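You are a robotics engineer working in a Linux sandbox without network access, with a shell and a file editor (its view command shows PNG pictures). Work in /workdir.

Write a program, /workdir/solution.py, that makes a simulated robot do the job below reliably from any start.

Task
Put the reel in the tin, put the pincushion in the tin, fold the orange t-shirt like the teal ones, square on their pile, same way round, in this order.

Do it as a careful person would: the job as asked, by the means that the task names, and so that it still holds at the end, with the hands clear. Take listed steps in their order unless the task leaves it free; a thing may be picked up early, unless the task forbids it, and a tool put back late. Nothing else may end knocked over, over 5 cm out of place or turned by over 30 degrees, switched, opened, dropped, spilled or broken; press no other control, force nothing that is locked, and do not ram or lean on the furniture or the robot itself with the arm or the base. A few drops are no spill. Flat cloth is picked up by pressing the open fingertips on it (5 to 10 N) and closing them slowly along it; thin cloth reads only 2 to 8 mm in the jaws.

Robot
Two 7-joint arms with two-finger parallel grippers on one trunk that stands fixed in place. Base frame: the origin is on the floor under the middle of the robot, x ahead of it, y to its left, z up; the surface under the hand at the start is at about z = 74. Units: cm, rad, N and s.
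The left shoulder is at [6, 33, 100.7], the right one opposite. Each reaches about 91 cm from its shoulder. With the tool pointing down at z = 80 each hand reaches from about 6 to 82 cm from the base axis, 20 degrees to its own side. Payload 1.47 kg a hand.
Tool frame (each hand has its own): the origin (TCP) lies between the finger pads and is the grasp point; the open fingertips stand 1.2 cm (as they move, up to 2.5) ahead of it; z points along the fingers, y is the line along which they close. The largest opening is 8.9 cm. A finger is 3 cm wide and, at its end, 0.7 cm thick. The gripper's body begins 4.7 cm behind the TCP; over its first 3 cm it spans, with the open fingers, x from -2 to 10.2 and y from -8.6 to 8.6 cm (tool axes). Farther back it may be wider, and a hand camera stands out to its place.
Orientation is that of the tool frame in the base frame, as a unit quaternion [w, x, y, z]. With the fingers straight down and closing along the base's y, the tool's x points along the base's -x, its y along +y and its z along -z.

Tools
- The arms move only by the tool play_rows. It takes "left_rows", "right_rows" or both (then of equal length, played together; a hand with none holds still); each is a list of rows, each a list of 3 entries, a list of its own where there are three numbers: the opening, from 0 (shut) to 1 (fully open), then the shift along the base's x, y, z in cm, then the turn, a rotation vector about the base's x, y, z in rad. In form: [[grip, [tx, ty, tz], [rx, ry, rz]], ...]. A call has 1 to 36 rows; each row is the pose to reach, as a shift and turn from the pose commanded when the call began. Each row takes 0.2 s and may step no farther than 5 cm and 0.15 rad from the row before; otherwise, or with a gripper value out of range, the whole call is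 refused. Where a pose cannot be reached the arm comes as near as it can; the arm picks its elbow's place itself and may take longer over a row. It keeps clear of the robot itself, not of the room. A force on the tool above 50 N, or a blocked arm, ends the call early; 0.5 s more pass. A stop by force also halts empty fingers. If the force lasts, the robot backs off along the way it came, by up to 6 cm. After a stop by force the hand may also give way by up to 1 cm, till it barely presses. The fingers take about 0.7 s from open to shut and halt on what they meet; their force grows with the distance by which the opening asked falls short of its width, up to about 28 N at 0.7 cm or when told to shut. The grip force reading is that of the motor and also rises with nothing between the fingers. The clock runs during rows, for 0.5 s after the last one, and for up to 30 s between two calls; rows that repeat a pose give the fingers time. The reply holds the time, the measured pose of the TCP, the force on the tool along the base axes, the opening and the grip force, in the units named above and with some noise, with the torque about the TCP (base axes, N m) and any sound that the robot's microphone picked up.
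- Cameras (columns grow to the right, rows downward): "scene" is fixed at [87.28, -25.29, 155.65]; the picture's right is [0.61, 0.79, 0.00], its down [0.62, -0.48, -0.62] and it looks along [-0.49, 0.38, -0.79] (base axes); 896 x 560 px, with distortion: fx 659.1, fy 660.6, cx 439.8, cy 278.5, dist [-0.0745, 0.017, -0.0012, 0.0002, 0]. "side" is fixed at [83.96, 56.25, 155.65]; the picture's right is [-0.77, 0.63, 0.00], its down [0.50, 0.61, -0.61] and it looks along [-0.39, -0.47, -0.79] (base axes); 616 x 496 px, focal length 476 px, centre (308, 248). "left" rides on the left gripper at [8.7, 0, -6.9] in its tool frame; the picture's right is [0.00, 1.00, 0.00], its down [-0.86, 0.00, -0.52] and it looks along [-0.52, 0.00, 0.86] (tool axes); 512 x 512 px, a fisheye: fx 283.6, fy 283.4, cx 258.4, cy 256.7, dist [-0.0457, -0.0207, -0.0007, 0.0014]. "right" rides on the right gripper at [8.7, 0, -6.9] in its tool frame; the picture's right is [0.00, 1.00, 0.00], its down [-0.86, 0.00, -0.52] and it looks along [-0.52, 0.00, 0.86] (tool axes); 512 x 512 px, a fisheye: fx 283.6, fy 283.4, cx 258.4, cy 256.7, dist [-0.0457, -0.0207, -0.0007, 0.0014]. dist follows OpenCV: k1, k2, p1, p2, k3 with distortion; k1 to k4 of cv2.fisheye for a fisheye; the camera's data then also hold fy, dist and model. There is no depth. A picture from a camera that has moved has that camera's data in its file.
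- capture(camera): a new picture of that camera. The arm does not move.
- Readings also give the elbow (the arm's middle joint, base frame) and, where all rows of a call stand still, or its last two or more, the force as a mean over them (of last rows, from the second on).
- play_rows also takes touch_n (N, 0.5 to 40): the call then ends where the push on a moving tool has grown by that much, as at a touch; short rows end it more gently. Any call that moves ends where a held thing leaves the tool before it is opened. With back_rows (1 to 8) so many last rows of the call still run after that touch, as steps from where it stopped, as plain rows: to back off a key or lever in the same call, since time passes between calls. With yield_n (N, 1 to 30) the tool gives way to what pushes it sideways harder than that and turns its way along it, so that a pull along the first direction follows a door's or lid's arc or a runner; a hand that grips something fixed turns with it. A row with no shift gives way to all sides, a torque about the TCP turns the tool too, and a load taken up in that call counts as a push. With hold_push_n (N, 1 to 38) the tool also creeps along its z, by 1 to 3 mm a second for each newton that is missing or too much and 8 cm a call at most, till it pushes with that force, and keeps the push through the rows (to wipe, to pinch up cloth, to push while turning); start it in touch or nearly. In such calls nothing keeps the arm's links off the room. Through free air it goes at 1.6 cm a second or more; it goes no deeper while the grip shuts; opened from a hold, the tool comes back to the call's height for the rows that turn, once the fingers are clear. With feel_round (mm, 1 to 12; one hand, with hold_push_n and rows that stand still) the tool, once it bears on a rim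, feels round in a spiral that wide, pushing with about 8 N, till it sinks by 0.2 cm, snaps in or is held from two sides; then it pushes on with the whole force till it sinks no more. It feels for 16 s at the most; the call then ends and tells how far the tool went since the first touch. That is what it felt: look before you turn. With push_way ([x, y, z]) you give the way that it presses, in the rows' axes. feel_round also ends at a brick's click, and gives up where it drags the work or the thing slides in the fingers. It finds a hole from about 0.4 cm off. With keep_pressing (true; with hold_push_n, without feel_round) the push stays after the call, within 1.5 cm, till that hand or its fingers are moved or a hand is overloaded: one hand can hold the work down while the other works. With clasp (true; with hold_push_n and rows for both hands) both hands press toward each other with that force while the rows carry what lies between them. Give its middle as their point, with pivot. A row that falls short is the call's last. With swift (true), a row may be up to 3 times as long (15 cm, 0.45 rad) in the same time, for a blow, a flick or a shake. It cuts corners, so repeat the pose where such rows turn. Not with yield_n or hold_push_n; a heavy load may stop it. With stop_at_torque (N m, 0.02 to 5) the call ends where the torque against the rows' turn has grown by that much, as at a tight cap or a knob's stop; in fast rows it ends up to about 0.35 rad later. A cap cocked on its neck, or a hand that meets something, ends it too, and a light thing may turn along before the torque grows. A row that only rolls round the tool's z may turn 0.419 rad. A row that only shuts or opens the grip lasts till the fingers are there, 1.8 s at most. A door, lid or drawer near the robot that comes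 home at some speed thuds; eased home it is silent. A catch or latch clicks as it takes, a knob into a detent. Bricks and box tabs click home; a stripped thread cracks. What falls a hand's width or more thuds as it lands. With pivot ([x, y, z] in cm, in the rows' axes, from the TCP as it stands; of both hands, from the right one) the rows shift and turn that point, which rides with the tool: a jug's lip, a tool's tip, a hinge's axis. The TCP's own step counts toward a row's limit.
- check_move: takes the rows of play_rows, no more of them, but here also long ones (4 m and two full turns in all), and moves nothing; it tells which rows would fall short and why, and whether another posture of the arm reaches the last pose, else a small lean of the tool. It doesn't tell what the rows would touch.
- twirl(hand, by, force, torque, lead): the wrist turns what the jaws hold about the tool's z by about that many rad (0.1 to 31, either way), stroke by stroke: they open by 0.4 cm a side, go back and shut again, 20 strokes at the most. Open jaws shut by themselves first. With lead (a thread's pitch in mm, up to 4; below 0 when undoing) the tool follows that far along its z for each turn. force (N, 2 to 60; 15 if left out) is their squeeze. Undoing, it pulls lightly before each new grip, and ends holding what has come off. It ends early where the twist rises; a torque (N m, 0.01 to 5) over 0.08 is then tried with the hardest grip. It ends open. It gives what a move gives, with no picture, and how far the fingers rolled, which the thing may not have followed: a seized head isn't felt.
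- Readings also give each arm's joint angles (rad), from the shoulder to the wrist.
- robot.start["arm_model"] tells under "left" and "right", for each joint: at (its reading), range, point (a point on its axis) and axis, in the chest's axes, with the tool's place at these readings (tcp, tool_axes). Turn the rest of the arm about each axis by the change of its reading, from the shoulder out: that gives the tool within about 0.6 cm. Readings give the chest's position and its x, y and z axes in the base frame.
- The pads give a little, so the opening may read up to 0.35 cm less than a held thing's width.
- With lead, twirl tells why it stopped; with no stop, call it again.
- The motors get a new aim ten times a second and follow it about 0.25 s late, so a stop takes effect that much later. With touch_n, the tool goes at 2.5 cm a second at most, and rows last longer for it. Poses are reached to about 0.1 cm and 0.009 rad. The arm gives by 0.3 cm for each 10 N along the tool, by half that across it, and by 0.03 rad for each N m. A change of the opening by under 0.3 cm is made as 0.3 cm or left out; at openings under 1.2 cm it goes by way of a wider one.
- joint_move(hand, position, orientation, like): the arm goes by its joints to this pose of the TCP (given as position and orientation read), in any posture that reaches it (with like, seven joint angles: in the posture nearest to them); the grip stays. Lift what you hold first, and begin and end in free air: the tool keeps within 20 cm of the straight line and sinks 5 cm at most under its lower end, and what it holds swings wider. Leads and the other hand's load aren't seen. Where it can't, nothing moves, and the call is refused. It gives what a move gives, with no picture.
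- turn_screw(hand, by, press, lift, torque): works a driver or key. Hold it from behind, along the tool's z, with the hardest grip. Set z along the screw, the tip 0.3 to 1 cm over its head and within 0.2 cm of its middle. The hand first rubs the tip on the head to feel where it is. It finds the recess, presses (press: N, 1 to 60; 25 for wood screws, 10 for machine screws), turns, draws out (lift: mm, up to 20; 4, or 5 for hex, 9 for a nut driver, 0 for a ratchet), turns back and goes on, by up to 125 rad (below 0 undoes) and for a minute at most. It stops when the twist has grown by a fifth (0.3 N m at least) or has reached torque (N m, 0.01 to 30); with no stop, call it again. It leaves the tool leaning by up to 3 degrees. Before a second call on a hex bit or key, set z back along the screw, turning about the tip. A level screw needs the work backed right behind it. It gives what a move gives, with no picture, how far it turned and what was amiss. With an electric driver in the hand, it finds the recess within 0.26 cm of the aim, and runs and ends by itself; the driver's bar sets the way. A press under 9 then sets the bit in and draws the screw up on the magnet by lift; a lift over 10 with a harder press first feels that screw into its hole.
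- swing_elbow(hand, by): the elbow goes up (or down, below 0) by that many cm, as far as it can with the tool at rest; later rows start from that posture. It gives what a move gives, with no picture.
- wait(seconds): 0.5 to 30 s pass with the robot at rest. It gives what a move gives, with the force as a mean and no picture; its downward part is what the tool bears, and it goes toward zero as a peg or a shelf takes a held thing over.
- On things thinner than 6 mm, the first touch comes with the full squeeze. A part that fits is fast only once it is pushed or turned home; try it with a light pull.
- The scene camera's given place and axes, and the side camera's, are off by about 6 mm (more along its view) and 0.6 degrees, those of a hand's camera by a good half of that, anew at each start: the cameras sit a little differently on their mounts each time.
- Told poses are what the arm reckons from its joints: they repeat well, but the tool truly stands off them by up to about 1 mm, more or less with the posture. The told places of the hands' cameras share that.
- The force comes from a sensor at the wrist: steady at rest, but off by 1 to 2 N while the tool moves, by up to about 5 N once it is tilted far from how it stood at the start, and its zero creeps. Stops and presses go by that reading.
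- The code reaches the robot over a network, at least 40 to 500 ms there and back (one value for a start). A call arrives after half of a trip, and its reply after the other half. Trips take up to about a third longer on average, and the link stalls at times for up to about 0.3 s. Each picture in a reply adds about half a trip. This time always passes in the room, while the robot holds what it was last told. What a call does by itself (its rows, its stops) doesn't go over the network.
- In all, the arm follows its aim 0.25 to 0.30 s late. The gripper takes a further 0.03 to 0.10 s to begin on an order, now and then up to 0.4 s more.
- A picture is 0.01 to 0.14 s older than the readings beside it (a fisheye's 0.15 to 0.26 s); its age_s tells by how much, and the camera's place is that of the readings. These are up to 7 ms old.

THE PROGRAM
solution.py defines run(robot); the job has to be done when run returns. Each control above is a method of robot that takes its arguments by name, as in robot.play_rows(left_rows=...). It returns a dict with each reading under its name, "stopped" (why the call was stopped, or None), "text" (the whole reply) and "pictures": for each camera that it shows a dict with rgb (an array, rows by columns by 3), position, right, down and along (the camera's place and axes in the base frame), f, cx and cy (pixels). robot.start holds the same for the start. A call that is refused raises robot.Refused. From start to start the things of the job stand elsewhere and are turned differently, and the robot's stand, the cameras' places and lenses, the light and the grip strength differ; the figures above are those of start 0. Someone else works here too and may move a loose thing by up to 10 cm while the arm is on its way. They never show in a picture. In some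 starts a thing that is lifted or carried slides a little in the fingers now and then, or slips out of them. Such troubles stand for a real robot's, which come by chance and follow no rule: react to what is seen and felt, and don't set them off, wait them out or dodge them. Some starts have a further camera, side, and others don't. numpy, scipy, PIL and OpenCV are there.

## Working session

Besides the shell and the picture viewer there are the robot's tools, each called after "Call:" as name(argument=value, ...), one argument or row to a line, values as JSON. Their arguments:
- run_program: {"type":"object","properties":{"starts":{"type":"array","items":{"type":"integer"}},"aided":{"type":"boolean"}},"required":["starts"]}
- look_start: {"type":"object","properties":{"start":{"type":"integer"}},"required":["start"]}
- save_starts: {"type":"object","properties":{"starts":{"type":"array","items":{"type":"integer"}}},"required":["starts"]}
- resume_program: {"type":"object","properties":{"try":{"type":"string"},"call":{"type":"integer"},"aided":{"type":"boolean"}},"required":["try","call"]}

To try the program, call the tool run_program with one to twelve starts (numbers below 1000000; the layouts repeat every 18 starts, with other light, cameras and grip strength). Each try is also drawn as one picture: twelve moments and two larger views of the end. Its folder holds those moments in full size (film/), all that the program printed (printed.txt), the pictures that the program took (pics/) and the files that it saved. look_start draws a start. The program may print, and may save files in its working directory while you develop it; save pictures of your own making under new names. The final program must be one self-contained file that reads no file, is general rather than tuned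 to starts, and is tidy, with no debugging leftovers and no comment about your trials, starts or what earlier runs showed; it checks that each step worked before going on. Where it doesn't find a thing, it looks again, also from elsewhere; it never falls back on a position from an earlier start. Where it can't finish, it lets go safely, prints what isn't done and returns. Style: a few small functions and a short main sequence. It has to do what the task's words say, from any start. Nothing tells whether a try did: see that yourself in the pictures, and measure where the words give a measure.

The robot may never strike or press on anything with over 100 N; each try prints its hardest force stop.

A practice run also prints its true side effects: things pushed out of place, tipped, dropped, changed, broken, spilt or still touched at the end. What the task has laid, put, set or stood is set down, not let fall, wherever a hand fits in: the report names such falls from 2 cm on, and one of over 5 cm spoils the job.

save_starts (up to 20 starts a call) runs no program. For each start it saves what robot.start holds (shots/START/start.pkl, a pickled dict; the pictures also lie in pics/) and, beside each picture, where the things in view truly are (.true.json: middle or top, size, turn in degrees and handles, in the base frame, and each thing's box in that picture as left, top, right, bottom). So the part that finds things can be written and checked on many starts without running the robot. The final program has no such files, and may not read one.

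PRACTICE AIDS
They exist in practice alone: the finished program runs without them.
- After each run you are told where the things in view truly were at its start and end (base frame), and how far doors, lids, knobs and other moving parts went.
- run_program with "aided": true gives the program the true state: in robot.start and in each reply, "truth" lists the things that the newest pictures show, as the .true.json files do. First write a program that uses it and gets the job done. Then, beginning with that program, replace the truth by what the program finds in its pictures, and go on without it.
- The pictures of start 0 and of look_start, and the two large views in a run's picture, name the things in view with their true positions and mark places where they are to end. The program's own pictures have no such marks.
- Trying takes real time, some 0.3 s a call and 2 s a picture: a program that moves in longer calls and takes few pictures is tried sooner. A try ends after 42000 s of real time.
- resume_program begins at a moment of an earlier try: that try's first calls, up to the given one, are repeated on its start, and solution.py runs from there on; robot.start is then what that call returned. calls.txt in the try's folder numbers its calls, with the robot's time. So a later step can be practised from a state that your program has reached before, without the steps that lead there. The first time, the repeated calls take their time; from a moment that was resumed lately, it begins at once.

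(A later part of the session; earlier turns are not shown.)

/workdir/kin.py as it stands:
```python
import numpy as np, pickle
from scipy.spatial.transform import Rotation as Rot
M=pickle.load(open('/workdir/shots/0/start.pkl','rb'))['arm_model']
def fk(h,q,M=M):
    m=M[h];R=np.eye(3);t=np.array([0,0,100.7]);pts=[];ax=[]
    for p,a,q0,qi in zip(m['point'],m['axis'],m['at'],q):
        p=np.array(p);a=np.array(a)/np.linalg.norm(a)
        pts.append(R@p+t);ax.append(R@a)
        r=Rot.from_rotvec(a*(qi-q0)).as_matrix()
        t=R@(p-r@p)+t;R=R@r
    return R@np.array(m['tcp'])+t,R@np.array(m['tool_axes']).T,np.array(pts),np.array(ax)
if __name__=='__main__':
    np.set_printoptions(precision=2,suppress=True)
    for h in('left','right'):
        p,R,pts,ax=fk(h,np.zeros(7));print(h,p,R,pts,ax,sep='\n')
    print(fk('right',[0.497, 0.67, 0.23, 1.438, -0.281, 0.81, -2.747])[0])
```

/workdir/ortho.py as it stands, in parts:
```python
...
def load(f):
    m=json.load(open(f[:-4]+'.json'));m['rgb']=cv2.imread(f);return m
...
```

```bash
cd /workdir; cat exp.py; cat dry.py; cat fake.py
```

```text
VAR = { # lay, fold, drag, cross, transfer
 0:('a',0,0,0,0), 1:('a',1,1,1,1), 12:('a',2,2,0,0), 16:('a',3,1,1,0), 6:('b',2,0,1,1), 7:('b',1,2,0,1),
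 9:('c',2,1,0,0), 17:('c',0,1,1,0), 14:('d',1,0,0,1), 15:('b',3,2,0,0), 2:('a',2,1,0,1), 11:('a',1,2,1,0)}
def T(rig):
    rig.picture('scene'); t = shirt_truth(rig)
    if t is None:
        for c in ('right','left'):
            rig.picture(c); t = t or shirt_truth(rig)
    return np.array(t['own_corners']), np.array(t['neck'])
def late(): 
    if time.time()-T0 > 105*60: raise Failed('late')
def side_fold(rig, frame, along, xp, xf, sg, V):
    late()
    start = frame.spot(along, sg*xp); end = frame.spot(along, sg*(2*xf-xp+2.9)); d = level(end-start)
    h = nearest_hand(start, end)
    if V == 3:
        start = start+d*.6; end = end-d*.5; cam = beside(h, start, frame.way)
        def turn_at(p, s): return squared(h,p,cam,outward(h,p)) or facing(h,p)
    else:
        def turn_at(p, s): return Rot.from_rotvec(across(d)*np.radians(40*s*(V==2)))*(upright(h,p,d) or facing(h,p))
    for k in range(2):
        if pinch(rig, h, start, turn_at(start+8*UP, 0), 4.4, -.05-.15*k, 1+3*k): break
        log('PINCH MISSED'); rig.move({h:(rig.place(h)+4*UP,None,4.4)}); start = start+d*1.3
    W = arc(start, end, turn_at, 1.9 if V==2 else 1.5); p, R, _ = W[-1]
    W.append((None,None,4.))
    if V == 1: W += [(p+d*4+UP*.3,None,None,2), (p+d*4+UP*8,None,None)]
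    elif V == 0: W += [(p+UP*8,None,None)]
    else: W += [(p-R.apply(UP)*4+d*1.5,None,None),(p+d*5+UP*9,None,None)]
    rig.move({h: W}, step=3.6)
def run(robot):
    rig = Rig(robot); w = which(robot); V = VAR[w]; log('variant', V)
    scene = Scene(rig)
    try: job(rig, scene, V)
    except Failed as e: print(e)
def job(rig, scene, V):
    for n in ('reel', 'pincushion'): put_in_tin(rig, scene, n)
    pile = scene.find('pile'); table = scene.table
    take_heap(rig, scene)
    for yaw in (0, 40, -40):
        top = hang(rig, yaw)
        tip = lowest_tip(rig, top); log('tip', tip)
        if tip is None: continue
        dist, pull = take_tip(rig, tip); oc, nk = T(rig); dd = np.linalg.norm(oc-rig.place('left'), axis=1)
        log('GRAB', np.round([dist, pull, rig.opening('left')],2), dd.round(1))
        if has_cloth(rig,'left') and dd[2:].min()<5 and dd[:2].min()>3.5: break
    else: raise Failed('no sleeve')
    span = dist-1-(2.5 if V[0]=='c' else 0)
    s, d = drape_place(scene, span); log('place', s, d, span)
    tilt = 25 if V[0]=='b' else 0
    rig.move(spread(table, s, span, [(8, 42, 35), (-4.5, 37, 0), (-4.5, 17, 0), (13, 14.5), (14, 12)], tilt), step=4.2)
    T(rig)
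    if V[0]=='d':
        rig.move(spread(table, s, span, [(d+10, 12), (d-1, .7)], tilt), step=3); d -= 1
    else:
        rig.move(spread(table, s, span, [(3, .7)], tilt), step=2.6); T(rig)
        rig.move(spread(table, s, span, [(d, .7)], tilt), step=2.2)
    rig.move({h: [(None,None,3.5), (rig.place(h)+UP*9+table.left*SIDE[h]*2, None, None)] for h in HANDS})
    frame = Frame(table.spot(s+span/2-24, d-30.5), table.inward)
    cloth, rim = look_at_shirt(scene, frame.spot(27,0)); oc, nk = T(rig)
    frame = fit(HALF, rim, frame); log('FRAME', frame.hem.round(1), frame.way.round(2), 'neck', frame.local(nk).round(1), 'res', np.percentile(abs(outside(HALF, frame.local(rim))),[50,80,95]).round(1))
    if table.depth(nk) < d+3: raise Failed('flap not out')
    for sg in (-1, 1):
        q = frame.local(cloth); q = q[(q[:,0]>22)&(q[:,0]<40)]; ext = (q[:,1]*sg).max()
        along = q[q[:,1]*sg>ext-3][:,0].mean(); log('sleeve', along, ext)
        side_fold(rig, frame, along, ext-1.3, 9.2, sg, V[1]); T(rig)
    cloth, rim = look_at_shirt(scene, frame.spot(27,0)); oc, nk0 = T(rig); late()
    far = 3.5-table.depth(frame.hem); a = (39, 35, 30)[V[2]]
    start = frame.spot(a,0); end = frame.spot(a+far,0); h = nearest_hand(end)
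    if V[2]==0:
        cam = across(frame.way)*SIDE[h]
        pinch(rig, h, start, squared(h, start+8*UP, cam, outward(h,start)), 4.)
        W=[]
        for t in (.1,.4,.7,1):
            p = start+(end-start)*t; R = squared(h, p+4*UP, cam, outward(h,p)) or rig.turn(h); W.append((tips_at(p,R,1.),R,None))
        rig.move({h: W+[(None,None,2.5),(W[-1][0]+8*UP,None,None)]}, step=3)
    else:
        R = upright(h, end+3*UP, frame.left) or facing(h, end+3*UP); p = tips_at(start, R, 1.3)
        rig.reach(h, p+6*UP, R, 6.); rig.move({h: (p,None,None,2)})
        rig.move({h: (p+end-start,None,None)}, step=2.5, hold_push_n=3, push_way=[0,0,-1])
        rig.move({h: (rig.place(h)+8*UP,None,None)})
    frame = Frame(frame.spot(far,0), frame.way)
    cloth, rim = look_at_shirt(scene, frame.spot(18,0), height=50); oc, nk = T(rig)
    log('DRAG', far, (nk-nk0).round(1)); frame = Frame(frame.spot(-far,0)+nk-nk0, frame.way)
    if table.depth(oc[:2]).min() < 0: raise Failed('hem not on the table')
    xf = (7.3, 8.6)[V[3]]
    for c in sorted(frame.local(oc[:2]).tolist(), key=lambda c: c[1]):
        log('corner', c)
        if abs(c[1]) > 11: side_fold(rig, frame, c[0]+2, abs(c[1])-1.3, xf-(16-abs(c[1]))/2, np.sign(c[1]), V[1]); T(rig)
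    cloth, rim = look_at_shirt(scene, frame.spot(18,0), height=50); oc, nk = T(rig); late()
    q = frame.local(cloth); mid = [(lambda y:(y.max()+y.min())/2)(q[abs(q[:,0]-a)<2][:,1]) for a in (8,34)]
    way = level(frame.spot(34,mid[1])-frame.spot(8,mid[0])); frame = Frame(frame.spot(8,mid[0])-8*way, way)
    q = frame.local(cloth); frame = Frame(frame.spot(q[abs(q[:,1])<3][:,0].min(),0), way); L = frame.local(cloth)[:,0].max()
    log('STRIP', frame.hem.round(1), way.round(2), L, [np.ptp(q[abs(q[:,0]-a)<1][:,1]).round(1) for a in (3,12,21,30,37)])
    start = frame.spot(1.3 if V[3]==0 else 2.2, 0); back = 9
    end = frame.spot(L-3.5-4.2-back, 0); h = nearest_hand(start, end)
    cam = across(way)*SIDE[h] if V[3]==0 else way
    def turn_at(p, s): return squared(h, p, cam, outward(h,p)) or facing(h,p)
    pinch(rig, h, start, turn_at(start+5*UP,0), 4.4 if V[3]==0 else 6., .1)
    s2 = start-way*back; R = turn_at(s2+5*UP,0)
    W = [(rig.place(h)+UP,None,None),(tips_at(s2,R,1.5),R,None)]+arc(s2+UP, end, turn_at, 2.8); p = W[-1][0]
    rig.move({h: W[:5]}, step=3.6); T(rig)
    rig.move({h: W[5:]+[(None,None,4.),(p+way*3.5+UP*.3,None,None,2),(p+way*3.5+UP*9,None,None)]}, step=3.6)
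    h = nearest_hand(frame.spot(12,0), pile.middle+pile.way*11)
    cloth, rim = look_at_shirt(scene, frame.spot(22,0), h, 40, 1.5); T(rig); late()
    q = frame.local(cloth); a0, a1 = q[abs(q[:,1])<4][:,0].min(), q[:,0].max(); y = q[q[:,0]<a0+8][:,1]; Lb = a1-a0
    log('BUNDLE', Lb, np.ptp(q[:,1]), np.ptp(y))
    start = frame.spot(a0+1.3, (y.max()+y.min())/2); near = pile.middle-pile.way*(Lb/2)
    def turns(sg):
        R = squared(h, start+5*UP, across(way)*sg, way, 22*V[4]) or squared(h, start+5*UP, across(way)*sg, outward(h,start))
        return R, squared(h, near+5*UP, -across(pile.way)*sg, pile.way)
    sg = min((1,-1), key=lambda sg: max(abs(roll_of(h,p,R)) for p,R in zip((start,near),turns(sg))))
    R = turns(sg)[0]
    pinch(rig, h, start, R, 6.4, .4-1.2*V[4]*.4+.6*V[4])
    def over(u, H, tilt=0):
        p = at(near+pile.way*u, 78.2+H+1.5)
        for k in range(12):
            R = squared(h, p, -across(pile.way)*sg, pile.way, tilt)
            if R: break
            p = p-pile.way
        z = R.apply(UP); p = p-pile.way*(z@pile.way)*min(4,H/4)
        return tips_at(p, R, 4.2+H), R, None
    p = at(start+way*Lb*.5, TABLE+Lb+7)
    rig.move({h: [(rig.place(h)+UP*5+way,None,None),(p, squared(h,p,across(way)*sg,outward(h,p)), None)]}, step=3.6); T(rig)
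    rig.move({h: [over(Lb+1, Lb+1)]}); T(rig)
    W = [over(Lb, Lb-3), over(Lb*.47, Lb*.45), over(3.2, 1.8, 14)]; p = W[-1][0]
    rig.move({h: W}, step=2.8); T(rig)
    rig.move({h: [(None,None,6.),(p-pile.way*3+UP*1.5,None,None),(p-pile.way*4+UP*10,None,None)]}, step=3)
    scene.view(pile.middle, 36, h); T(rig)
import sys,os,pickle,numpy as np
sys.path.insert(0,'/workdir');os.makedirs('/tmp/dry',exist_ok=True);os.chdir('/tmp/dry')
from fake import Fake
import json,glob
L=pickle.load(open('/workdir/layouts.pkl','rb'))
src=open('/workdir/solution.py').read()
for i in map(int,sys.argv[1:]):
    G={};exec(compile(src,'solution.py','exec'),G);o=L[i];R=Fake(i)
    tb=G['Table'].__new__(G['Table']);tb.inward=o['inward'];tb.near=o['near'];tb.left=G['across'](tb.inward);G['Table']=lambda p:tb
    things={n:G['Thing'](*o[n]) for n in('tin','pile')};G['put_in_tin']=lambda *a:None
    sh=[t for f in glob.glob(f'/workdir/shots/{i}/pics/*.true.json') for t in json.load(open(f))['things'] if t['name'].startswith('orange')][0]
    things['shirt']=G['Thing'](np.array(sh['centre']),tb.inward,20,20)
    def find(s,n,hand=None): s.last.update(things);s.view(things[n].middle,40,hand);return things[n]
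    G['Scene'].find=find;G['see']=lambda *a,**k:None
    S={'poly':np.array(sh['corners']),'n':0,'f':None};R.paint=lambda:[(S['poly'],(200,100,40))]
    G['lowest_tip0']=G['lowest_tip']
    def lt(rig,top):
        S['poly']=[top,top+[-5,8,-30],top+[-6,3,-43],top+[3,-8,-30]];t=G['lowest_tip0'](rig,top);print('tip err',(t-S['poly'][2]).round(1));return t
    G['lowest_tip']=lt
    la=G['look_at_shirt'];H=G['HALF']
    def look(scene,target,*a,**k):
        n=S['n'];S['n']+=1
        if n==0:S['f']=G['Frame'](target-27*tb.inward+tb.left,tb.inward+.03*tb.left)
        if n==2:S['f']=G['Frame'](target-18*S['f'].way,S['f'].way)
        h=H if n==0 else np.array([(0,16),(25,9.3),(43,9.3),(41,0)]) if n<3 else np.array([(0,9),(43,9.3),(41,0)]) if n==3 else np.array([(11,9),(34,9.3),(33,0)])
        S['poly']=[S['f'].spot(a,b)+[0,0,.6] for a,b in np.concatenate([h,h[-2::-1]*(1,-1)])];return la(scene,target,*a,**k)
    G['look_at_shirt']=look
    def T(rig):
        f=S['f']
        if f is None: p=rig.place('left');return np.array([p+9,p+20,p,p+40]),p
        return np.array([f.spot(0,16),f.spot(0,-16),f.spot(30,-25),f.spot(30,25)]),f.spot(40,0)
    G['T']=T
    G['run'](R);G['LOG'].flush();print('==',i,'t',round(R.t))
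    prev=''
    for l in open('log.txt'):
        if '!!' in l: print(prev[:62],l.strip()[5:170])
        elif l[0]!='#' and 'TEXT' not in l and os.environ.get('V'): print(l.strip())
        prev=l
"""offline stand-in: DLS IK, synthetic pictures of flat polygons"""
import numpy as np, pickle, cv2, copy
from scipy.spatial.transform import Rotation as Rot
import kin
LIM=np.array(kin.M['left']['range'])
def ik(h,q,p,R,iters=12):
    q=np.array(q,float)
    for i in range(iters):
        t,A,pts,ax=kin.fk(h,q)
        e=np.r_[(p-t)/100,.3*Rot.from_matrix(R@A.T).as_rotvec()]
        J=np.r_[np.cross(ax,(t-pts)/100).T,.3*ax.T]
        Ji=J.T@np.linalg.inv(J@J.T+2e-4*np.eye(6))
        g=np.zeros(7);g[2]=-.03*q[2]
        near=np.maximum(q-(LIM[:,1]-.4),0)+np.minimum(q-(LIM[:,0]+.4),0);g-=.3*near
        d=Ji@e+(np.eye(7)-Ji@J)@g
        q=np.clip(q+d*min(1,.25/abs(d).max()),LIM[:,0],LIM[:,1])
        if i>2 and np.linalg.norm(e)<5e-4:break
    t,A,pts,ax=kin.fk(h,q)
    return q,np.linalg.norm(t-p),Rot.from_matrix(R@A.T).magnitude()
def seg(a,b,c,d):
    s=np.linspace(0,1,9)[:,None];P=a+(b-a)*s;Q=c+(d-c)*s
    return np.linalg.norm(P[:,None]-Q[None],axis=-1).min()
def links(h,q):
    t,A,pts,ax=kin.fk(h,q);w=t-24.7*A[:,2]-7.6*(pts[6]-pts[5]-((pts[6]-pts[5])@A[:,2])*A[:,2])/7.6
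    el=pts[3];f=t-24.7*A[:,2]
    return [(pts[1],el,6),(el,pts[5],5),(pts[5],f,5),(f,t-6*A[:,2],5.5),(t-6*A[:,2],t,2.5),(t-7*A[:,2],t-7*A[:,2]+10*A[:,0],2.5)]
class Fake:
    class Refused(Exception):pass
    def __init__(s,i,verbose=True):
        D=pickle.load(open(f'/workdir/shots/{i}/start.pkl','rb'));s.start=D;s.v=verbose
        s.q={h:np.array(D[h+'_joint angles']) for h in('left','right')};s.g={h:1. for h in s.q};s.t=0;s.held=.3;s.paint=None;s.truth=None;s.bad=[]
        s.cmd={h:kin.fk(h,s.q[h])[:2] for h in s.q}
    def read(s,text=''):
        r={'clock':s.t,'stopped':None,'text':text,'truth':s.truth,'pictures':{}}
        for h in s.q:
            t,A,pts,ax=kin.fk(h,s.q[h])
            r.update({h+'_position':t.tolist(),h+'_orientation':np.roll(Rot.from_matrix(A).as_quat(),1).tolist(),h+'_opening':max(s.g[h]*8.88,s.held),h+'_contact_force':[0,0,0],h+'_joint angles':s.q[h].tolist(),h+'_elbow':pts[3].tolist(),h+'_finger_force':0})
        return r
    def play_rows(s,left_rows=None,right_rows=None,**o):
        rows={h:r for h,r in(('left',left_rows),('right',right_rows)) if r};n=len(next(iter(rows.values())));assert 1<=n<=36 and all(len(r)==n for r in rows.values())
        base=dict(s.cmd);msg=[];Q={h:[] for h in rows};dmin=99;k3=3 if o.get('swift') else 1
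        for k in range(n):
            for h,r in rows.items():
                g,d,w=r[k];p=base[h][0]+d;R=Rot.from_rotvec(w).as_matrix()@base[h][1]
                assert np.linalg.norm(p-s.cmd[h][0])<=5.001*k3,'step';assert Rot.from_matrix(R@s.cmd[h][1].T).magnitude()<=.1501*k3,'turn'
                q,ep,er=ik(h,s.q[h],p,R,25);jump=abs(q-s.q[h]).max();s.q[h]=q;s.cmd[h]=(p,R);s.g[h]=g;Q[h].append(q)
                if ep>.5 or er>.04:msg.append(f'{h} short row {k} {ep:.1f} {er:.2f}')
                if jump>.5:msg.append(f'{h} jump {jump:.1f} row {k}')
            A,B=links('left',s.q['left']),links('right',s.q['right'])
            dmin=min(dmin,min(seg(a,b,c,d)-r1-r2 for a,b,r1 in A for c,d,r2 in B))
        s.t+=.2*n+.5
        for h in rows:
            q=np.array(Q[h])
            if abs(q[:,2]).max()>.8 or q[:,3].max()>2.72 or q[:,5].min()<-1 or abs(q[:,4]).max()>1.5 or abs(q[:,6]).max()>2.7:
                msg.append(f'{h} q3 {abs(q[:,2]).max():.1f} q4 {q[:,3].max():.2f} q5 {abs(q[:,4]).max():.1f} q6 {q[:,5].min():.1f} q7 {abs(q[:,6]).max():.1f}')
        if dmin<4:msg.append(f'arms {dmin:.0f}')
        return s.read('\n'.join('!! '+m for m in msg[:2]+msg[2:][-2:]))
    def joint_move(s,hand,position,orientation,like=None):
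        R=Rot.from_quat(np.roll(orientation,-1)).as_matrix();s.q[hand]=ik(hand,like,np.array(position),R,50)[0];s.cmd[hand]=(np.array(position),R);s.t+=3;return s.read()
    def swing_elbow(s,hand,by): s.t+=1;return s.read('!! swing')
    def wait(s,seconds): s.t+=seconds;return s.read()
    def capture(s,camera):
        c=dict(s.start['pictures'][camera])
        if camera in s.q:
            t,A,_,_=kin.fk(camera,s.q[camera]);c.update(position=(t+A@[8.7,0,-6.9]).tolist(),right=(A@[0,1,0]).tolist(),down=(A@[-.857,0,-.515]).tolist(),along=(A@[-.515,0,.857]).tolist())
        im=np.full_like(c['rgb'],70)
        from cam import project
        for P,col in (s.paint() if s.paint else []):
            P=np.array(P,float);P=np.concatenate([np.linspace(a,b,12) for a,b in zip(P,np.roll(P,-1,0))]);u,v=project(c,P);ok=u>-900
            if ok.sum()>2:cv2.fillPoly(im,[np.stack([u,v],1)[ok].round().astype('i4')],col)
        c['rgb']=im;return {'pictures':{camera:c},'truth':s.truth,'text':''}
```

View /workdir/start0/pics/000_scene.png

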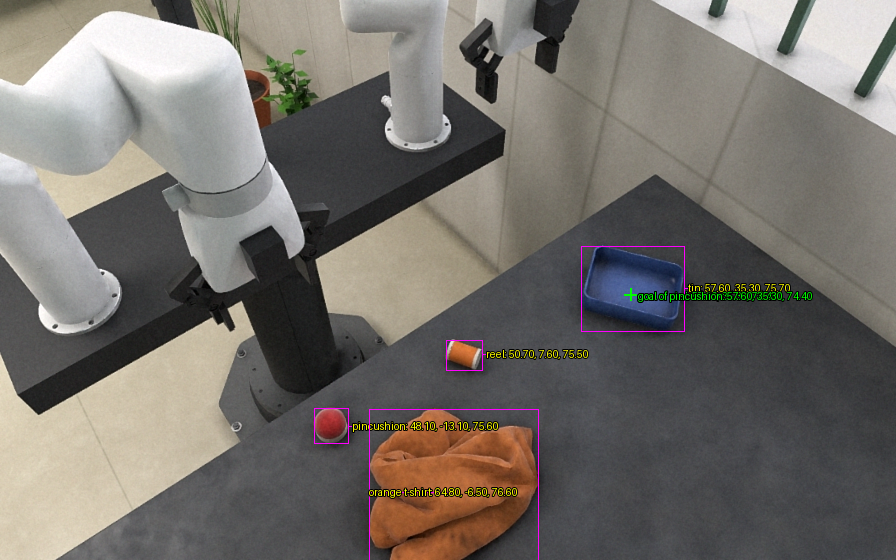

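```bash
cd /workdir; ls runs | tr '\n' ' '; ls view | tr '\n' ' '; cat ortho.py; cat mont.py; python3 -c "
import json
for t in json.load(open('shots/0/pics/000_scene.true.json'))['things']: print(t)
" | cut -c1-900
```

```text
002_start7 003_start7 004_start12 004_start17 004_start7 005_start0 005_start1 005_start10 005_start12 005_start14 005_start15 005_start16 005_start17 005_start5 005_start6 005_start7 005_start9 006_start0 006_start1 006_start12 006_start14 006_start16 006_start17 006_start2 006_start4 006_start5 006_start6 006_start7 006_start9 007_start0 007_start1 007_start11 007_start12 007_start14 007_start15 007_start16 007_start17 007_start2 007_start6 007_start7 007_start9 a.png b.png m.png """ortho.py out cols half cell file... : top-down redraw of hand pictures with truth marks"""
import sys,cv2,json,numpy as np
from mont import mont
G={};exec(open('/workdir/src/a_motion.py').read()+open('/workdir/src/b_vision.py').read(),G)
def load(f):
    m=json.load(open(f[:-4]+'.json'));m['rgb']=cv2.imread(f);return m
def ortho(f,half=32,cell=.15,z=74.6,c=None):
    m=load(f);T=m.get('truth')
    if c is None:
        c=np.array(m['position'])+np.array(m['along'])*(m['position'][2]-74)/max(-m['along'][2],.3)
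        if T and T['neck'][2]>70:c=np.mean(T['own_corners']+[T['neck']],0)
    v=G['Map'](m,G['at'](c,z),half,cell,rows=(-1,0,0),columns=(0,-1,0));im=v.rgb.copy()
    if T:
        for k,p in enumerate(T['own_corners']+[T['neck']]):
            i=((np.array(p)-v.origin)@v.axes.T/v.cell).astype(int);cv2.putText(im,'0123N'[k],(int(i[1])-4,int(i[0])+4),0,.45,(255,255,255),1)
    return im
if __name__=='__main__':
    fs=sys.argv[5:]
    cv2.imwrite(sys.argv[1],mont([ortho(f,float(sys.argv[3]),float(sys.argv[4])) for f in fs],int(sys.argv[2]),None,[f.split('/')[-2][9:]+' '+f.split('/')[-1][:4] for f in fs]))
import sys,cv2,numpy as np
def mont(ims,cols,w=None,labels=None):
    out=[]
    for i,im in enumerate(ims):
        if isinstance(im,str): im=cv2.imread(im)
        if w: im=cv2.resize(im,(w,int(im.shape[0]*w/im.shape[1])),interpolation=cv2.INTER_AREA)
        im=im.copy()
        if labels: cv2.putText(im,str(labels[i]),(5,18),0,0.6,(0,200,255),2)
        out.append(im)
    H=max(o.shape[0] for o in out);W=max(o.shape[1] for o in out)
    rows=(len(out)+cols-1)//cols
    M=np.zeros((rows*H,cols*W,3),np.uint8)
    for i,o in enumerate(out): M[i//cols*H:i//cols*H+o.shape[0],i%cols*W:i%cols*W+o.shape[1]]=o
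    return M
if __name__=='__main__':
    fs=sys.argv[4:]
    cv2.imwrite(sys.argv[1],mont(fs,int(sys.argv[2]),int(sys.argv[3]),[f.split('/')[-1][:-4] for f in fs]))
{'name': 'reel', 'centre': [50.7, 7.6, 75.5], 'size': [3.0, 3.0, 4.4], 'yaw': -60.0, 'tilt': 90, 'foot_top_z': [74.0, 77.0], 'box': [446, 340, 482, 370]}
{'name': 'mending tin', 'top': [57.6, 35.3, 74.4], 'size': [10.4, 13.4], 'yaw': -57.0}
{'name': 'pincushion', 'centre': [48.1, -13.1, 75.6], 'size': [4.2, 4.2, 3.3], 'yaw': 76.0, 'tilt': 0, 'foot_top_z': [74.0, 77.3], 'box': [314, 408, 348, 443]}
{'name': 'orange t-shirt', 'centre': [64.8, -6.5, 76.6], 'corners': [[55.0, -0.1, 74.5], [56.6, -12.4, 77.1], [71.8, -18.1, 74.7], [71.0, 3.1, 74.8]], 'top_z': 81.3, 'own_corners': [[66.3, -7.7, 74.1], [64.6, -1.2, 74.1], [63.5, 2.9, 74.5], [69.1, -15.4, 74.1]], 'lies_open': 0.24, 'neck': [67.9, 4.5, 74.1], 'box': [369, 409, 538, 576]}
{'name': 'tin', 'centre': [57.6, 35.3, 75.7], 'size': [11.0, 14.0, 3.5], 'yaw': -57.0, 'tilt': 0, 'foot_top_z': [74.0, 77.5], 'box': [581, 246, 684, 331]}
```

```bash
cd /workdir; grep -h "pic" runs/007_start0/log.txt | cut -c1-150 | head -40; ls runs/007_start0 runs/006_start0 | head -80 | tr '\n' ' '; python3 -c "
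import json,glob
for f in glob.glob('shots/0/pics/*.true.json'):
  for t in json.load(open(f))['things']: 
    if 'teal' in t['name'] or 'pile' in t['name']: print(f,t)
" | cut -c1-700
```

```text
#3 pic c003_left ['__init__:484', 'run:871'] [[[66.3, -7.7, 74.1], [64.6, -1.2, 74.1], [63.5, 2.9, 74.5], [69.1, -15.4, 74.1]], [67.9, 4.5, 74.1], 0.2
#4 pic c004_right ['__init__:484', 'run:871'] [[[66.3, -7.7, 74.1], [64.6, -1.2, 74.1], [63.5, 2.9, 74.5], [69.1, -15.4, 74.1]], [67.9, 4.5, 74.1], 0.
#6 pic c006_left ['find:508', 'put_in_tin:603'] [[[66.3, -7.7, 74.1], [64.6, -1.2, 74.1], [63.5, 2.9, 74.5], [69.1, -15.4, 74.1]], [67.9, 4.5, 74.1], 
#8 pic c008_left ['find:508', 'put_in_tin:604'] [[[66.3, -7.7, 74.1], [64.6, -1.2, 74.1], [63.5, 2.9, 74.5], [69.1, -15.4, 74.1]], [67.9, 4.5, 74.1], 
#9 play_ 1 ['find:508', 'pick:553'] t=15.8 r=39 L[44.3,11.3,96.0] F[0.3,-0.3,0.3] o=8.88 e=32 q=[0.3,-0.2,0.2,2.3,0.1,0.9,-0.0]
#10 pic c010_left ['find:508', 'pick:553'] 
#11 pic c011_left ['pick:554', 'put_in_tin:611'] [[[66.3, -7.7, 74.1], [64.6, -1.2, 74.1], [63.5, 2.9, 74.5], [69.1, -15.4, 74.1]], [67.9, 4.5, 74.1],
#12 play_ 10 ['pick:559', 'put_in_tin:611'] t=20.0 r=48 L[50.8,7.5,83.8] F[0.4,-0.2,0.1] o=5.16 e=27 q=[0.3,0.3,0.2,2.0,-0.1,0.8,1.1]
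#13 pic c013_left ['pick:560', 'put_in_tin:611'] [[[66.3, -7.7, 74.1], [64.6, -1.2, 74.1], [63.5, 2.9, 74.5], [69.1, -15.4, 74.1]], [67.9, 4.5, 74.1],
#14 play_ 4 ['pick:564', 'put_in_tin:611'] t=24.3 r=58 L[50.9,7.6,76.8] F[0.4,0.0,-0.1] o=5.16 e=26 q=[0.3,0.5,0.2,2.1,-0.1,0.6,1.1]
#15 play_ 2 ['pick:566', 'put_in_tin:611'] t=26.0 r=61 L[50.8,7.6,76.8] F[0.4,0.0,0.1] o=2.56 e=26 q=[0.3,0.5,0.2,2.1,-0.1,0.6,1.1]
#16 play_ 5 ['pick:570', 'put_in_tin:611'] t=28.0 r=67 L[50.8,7.6,86.8] F[0.2,0.0,-0.1] o=2.56 e=28 q=[0.3,0.3,0.2,2.0,-0.1,0.9,1.1]
#18 pic c018_left ['find:508', 'put_in_tin:620'] [[[66.3, -7.7, 74.1], [64.6, -1.2, 74.1], [63.5, 2.9, 74.5], [69.1, -15.4, 74.1]], [67.9, 4.5, 74.1],
#25 pic c025_left ['find:508', 'put_in_tin:603'] [[[66.3, -7.7, 74.1], [64.6, -1.2, 74.1], [63.5, 2.9, 74.5], [69.1, -15.4, 74.1]], [67.9, 4.5, 74.1],
#27 pic c027_left ['find:508', 'put_in_tin:604'] [[[66.3, -7.7, 74.1], [64.6, -1.2, 74.1], [63.5, 2.9, 74.5], [69.1, -15.4, 74.1]], [67.9, 4.5, 74.1],
#29 pic c029_left ['find:508', 'put_in_tin:603'] [[[66.3, -7.7, 74.1], [64.6, -1.2, 74.1], [63.5, 2.9, 74.5], [69.1, -15.4, 74.1]], [67.9, 4.5, 74.1],
#31 pic c031_right ['find:508', 'put_in_tin:604'] [[[66.3, -7.7, 74.1], [64.6, -1.2, 74.1], [63.5, 2.9, 74.5], [69.1, -15.4, 74.1]], [67.9, 4.5, 74.1]
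#32 play_ 20 ['find:508', 'pick:553'] t=56.5 r=139 L[43.1,-7.1,96.0] F[0.3,-0.3,-0.3] o=8.88 e=27 q=[0.4,0.2,0.4,1.9,-0.1,1.0,0.1] R[37.0,-44.0,120.0]
#33 pic c033_left ['find:508', 'pick:553'] 
#34 pic c034_left ['pick:554', 'put_in_tin:611'] [[[66.3, -7.7, 74.1], [64.6, -1.2, 74.1], [63.5, 2.9, 74.5], [69.1, -15.4, 74.1]], [67.9, 4.5, 74.1],
#35 play_ 5 ['pick:559', 'put_in_tin:611'] t=59.8 r=148 L[48.4,-13.3,83.8] F[0.3,-0.3,0.2] o=6.4 e=20 q=[0.6,0.7,0.4,1.5,-0.3,1.0,0.2]
#36 pic c036_left ['pick:560', 'put_in_tin:611'] [[[66.3, -7.7, 74.1], [64.6, -1.2, 74.1], [63.5, 2.9, 74.5], [69.1, -15.4, 74.1]], [67.9, 4.5, 74.1],
#37 play_ 4 ['pick:564', 'put_in_tin:611'] t=64.9 r=158 L[48.2,-13.2,76.8] F[0.2,0.0,-0.2] o=6.4 e=18 q=[0.6,0.8,0.3,1.5,-0.3,0.9,0.2]
#38 play_ 2 ['pick:566', 'put_in_tin:611'] t=67.2 r=163 L[48.2,-13.2,76.8] F[0.3,-0.1,-0.2] o=4.12 e=18 q=[0.6,0.8,0.3,1.5,-0.3,0.9,0.2]
#39 play_ 5 ['pick:570', 'put_in_tin:611'] t=69.2 r=167 L[48.4,-13.2,86.8] F[0.0,-0.3,-0.4] o=4.12 e=20 q=[0.6,0.7,0.4,1.4,-0.3,1.1,0.1]
#41 pic c041_left ['find:508', 'put_in_tin:620'] [[[66.3, -7.7, 74.1], [64.6, -1.2, 74.1], [63.5, 2.9, 74.5], [69.1, -15.4, 74.1]], [67.9, 4.5, 74.1],
#48 pic c048_left ['find:508', 'put_in_tin:603'] [[[66.3, -7.7, 74.1], [64.6, -1.2, 74.1], [63.5, 2.9, 74.5], [69.1, -15.4, 74.1]], [67.9, 4.5, 74.1],
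#50 pic c050_left ['find:508', 'put_in_tin:604'] [[[66.3, -7.7, 74.1], [64.6, -1.2, 74.1], [63.5, 2.9, 74.5], [69.1, -15.4, 74.1]], [67.9, 4.5, 74.1],
#52 pic c052_right ['find:508', 'job:876'] [[[66.3, -7.7, 74.1], [64.6, -1.2, 74.1], [63.5, 2.9, 74.5], [69.1, -15.4, 74.1]], [67.9, 4.5, 74.1], 0.24,
#54 pic c054_right ['find:508', 'take_heap:646'] [[[66.3, -7.7, 74.1], [64.6, -1.2, 74.1], [63.5, 2.9, 74.5], [69.1, -15.4, 74.1]], [67.9, 4.5, 74.1],
#56 pic c056_right ['take_heap:647', 'job:877'] [[[66.3, -7.7, 74.1], [64.6, -1.2, 74.1], [63.5, 2.9, 74.5], [69.1, -15.4, 74.1]], [67.9, 4.5, 74.1], 
#60 pic c060_left ['lowest_tip:674', 'job:880'] [[[78.8, -13.9, 116.6], [69.1, -23.6, 100.5], [67.4, -12.2, 100.4], [72.2, -15.3, 143.1]], [75.6, -13.
#62 pic c062_left ['lowest_tip:682', 'job:880'] [[[79.0, -14.0, 116.7], [69.3, -23.6, 100.5], [67.9, -12.3, 100.4], [72.2, -15.3, 143.0]], [75.9, -13.
#65 pic c065_scene ['T:844', 'job:882'] [[[79.3, -14.2, 116.7], [69.9, -24.0, 100.5], [68.3, -13.4, 99.2], [72.2, -15.3, 143.0]], [75.9, -14.4, 121.7]
#67 pic c067_scene ['T:844', 'job:890'] [[[40.9, -16.2, 67.1], [40.5, 12.7, 68.6], [54.6, 21.2, 85.5], [54.7, -21.4, 85.8]], [54.3, -1.4, 79.2], 0.4, 
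#69 pic c069_scene ['T:844', 'job:894'] [[[42.2, -16.0, 50.4], [42.4, 12.7, 52.6], [44.0, 21.3, 74.2], [44.0, -21.7, 74.5]], [49.9, -1.8, 74.1], 0.24,
#73 pic c073_right ['look_at_shirt:782', 'job:898'] [[[40.8, -16.8, 62.3], [40.1, 12.9, 64.5], [59.8, 20.4, 74.1], [57.4, -21.5, 74.5]], [52.7, -1.2, 
#74 pic c074_scene ['T:844', 'job:898'] [[[40.8, -16.8, 62.3], [40.1, 12.9, 64.5], [59.8, 20.4, 74.1], [57.4, -21.5, 74.5]], [52.7, -1.2, 74.2], 0.48,
runs/006_start0: c003_left.json c003_left.png c004_right.json c004_right.png c006_left.json c006_left.png c008_left.json c008_left.png c010_left.json c010_left.png c011_left.json c011_left.png c013_left.json c013_left.png c018_left.json c018_left.png c025_left.json c025_left.png c027_left.json c027_left.png c029_left.json c029_left.png c031_right.json c031_right.png c033_left.json c033_left.png c034_left.json c034_left.png c036_left.json c036_left.png c041_left.json c041_left.png c048_left.json c048_left.png c050_left.json c050_left.png c052_right.json c052_right.png c054_right.json c054_right.png c056_right.json c056_right.png c060_left.json c060_left.png c062_left.json c062_left.png c066_scene.json c066_scene.png c067_side.json c067_side.png c068_left.json c068_left.png c069_right.json c069_right.png c071_scene.json c071_scene.png c074_left.json c074_left.png c075_scene.json c075_scene.png calls.txt film film.png log.txt pics printed.txt solution.py  runs/007_start0: c003_left.json c003_left.png c004_right.json c004_right.png c006_left.json c006_left.png c008_left.json c008_left.png c010_left.json c010_left.png 
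```

```bash
cd /workdir; python3 mont.py view/m.png 3 512 runs/007_start0/c052_right.png runs/007_start0/c054_right.png runs/007_start0/c073_right.png runs/006_start0/c074_left.png runs/007_start0/c065_scene.png runs/007_start0/c060_left.png
```

```text
(no output)
```

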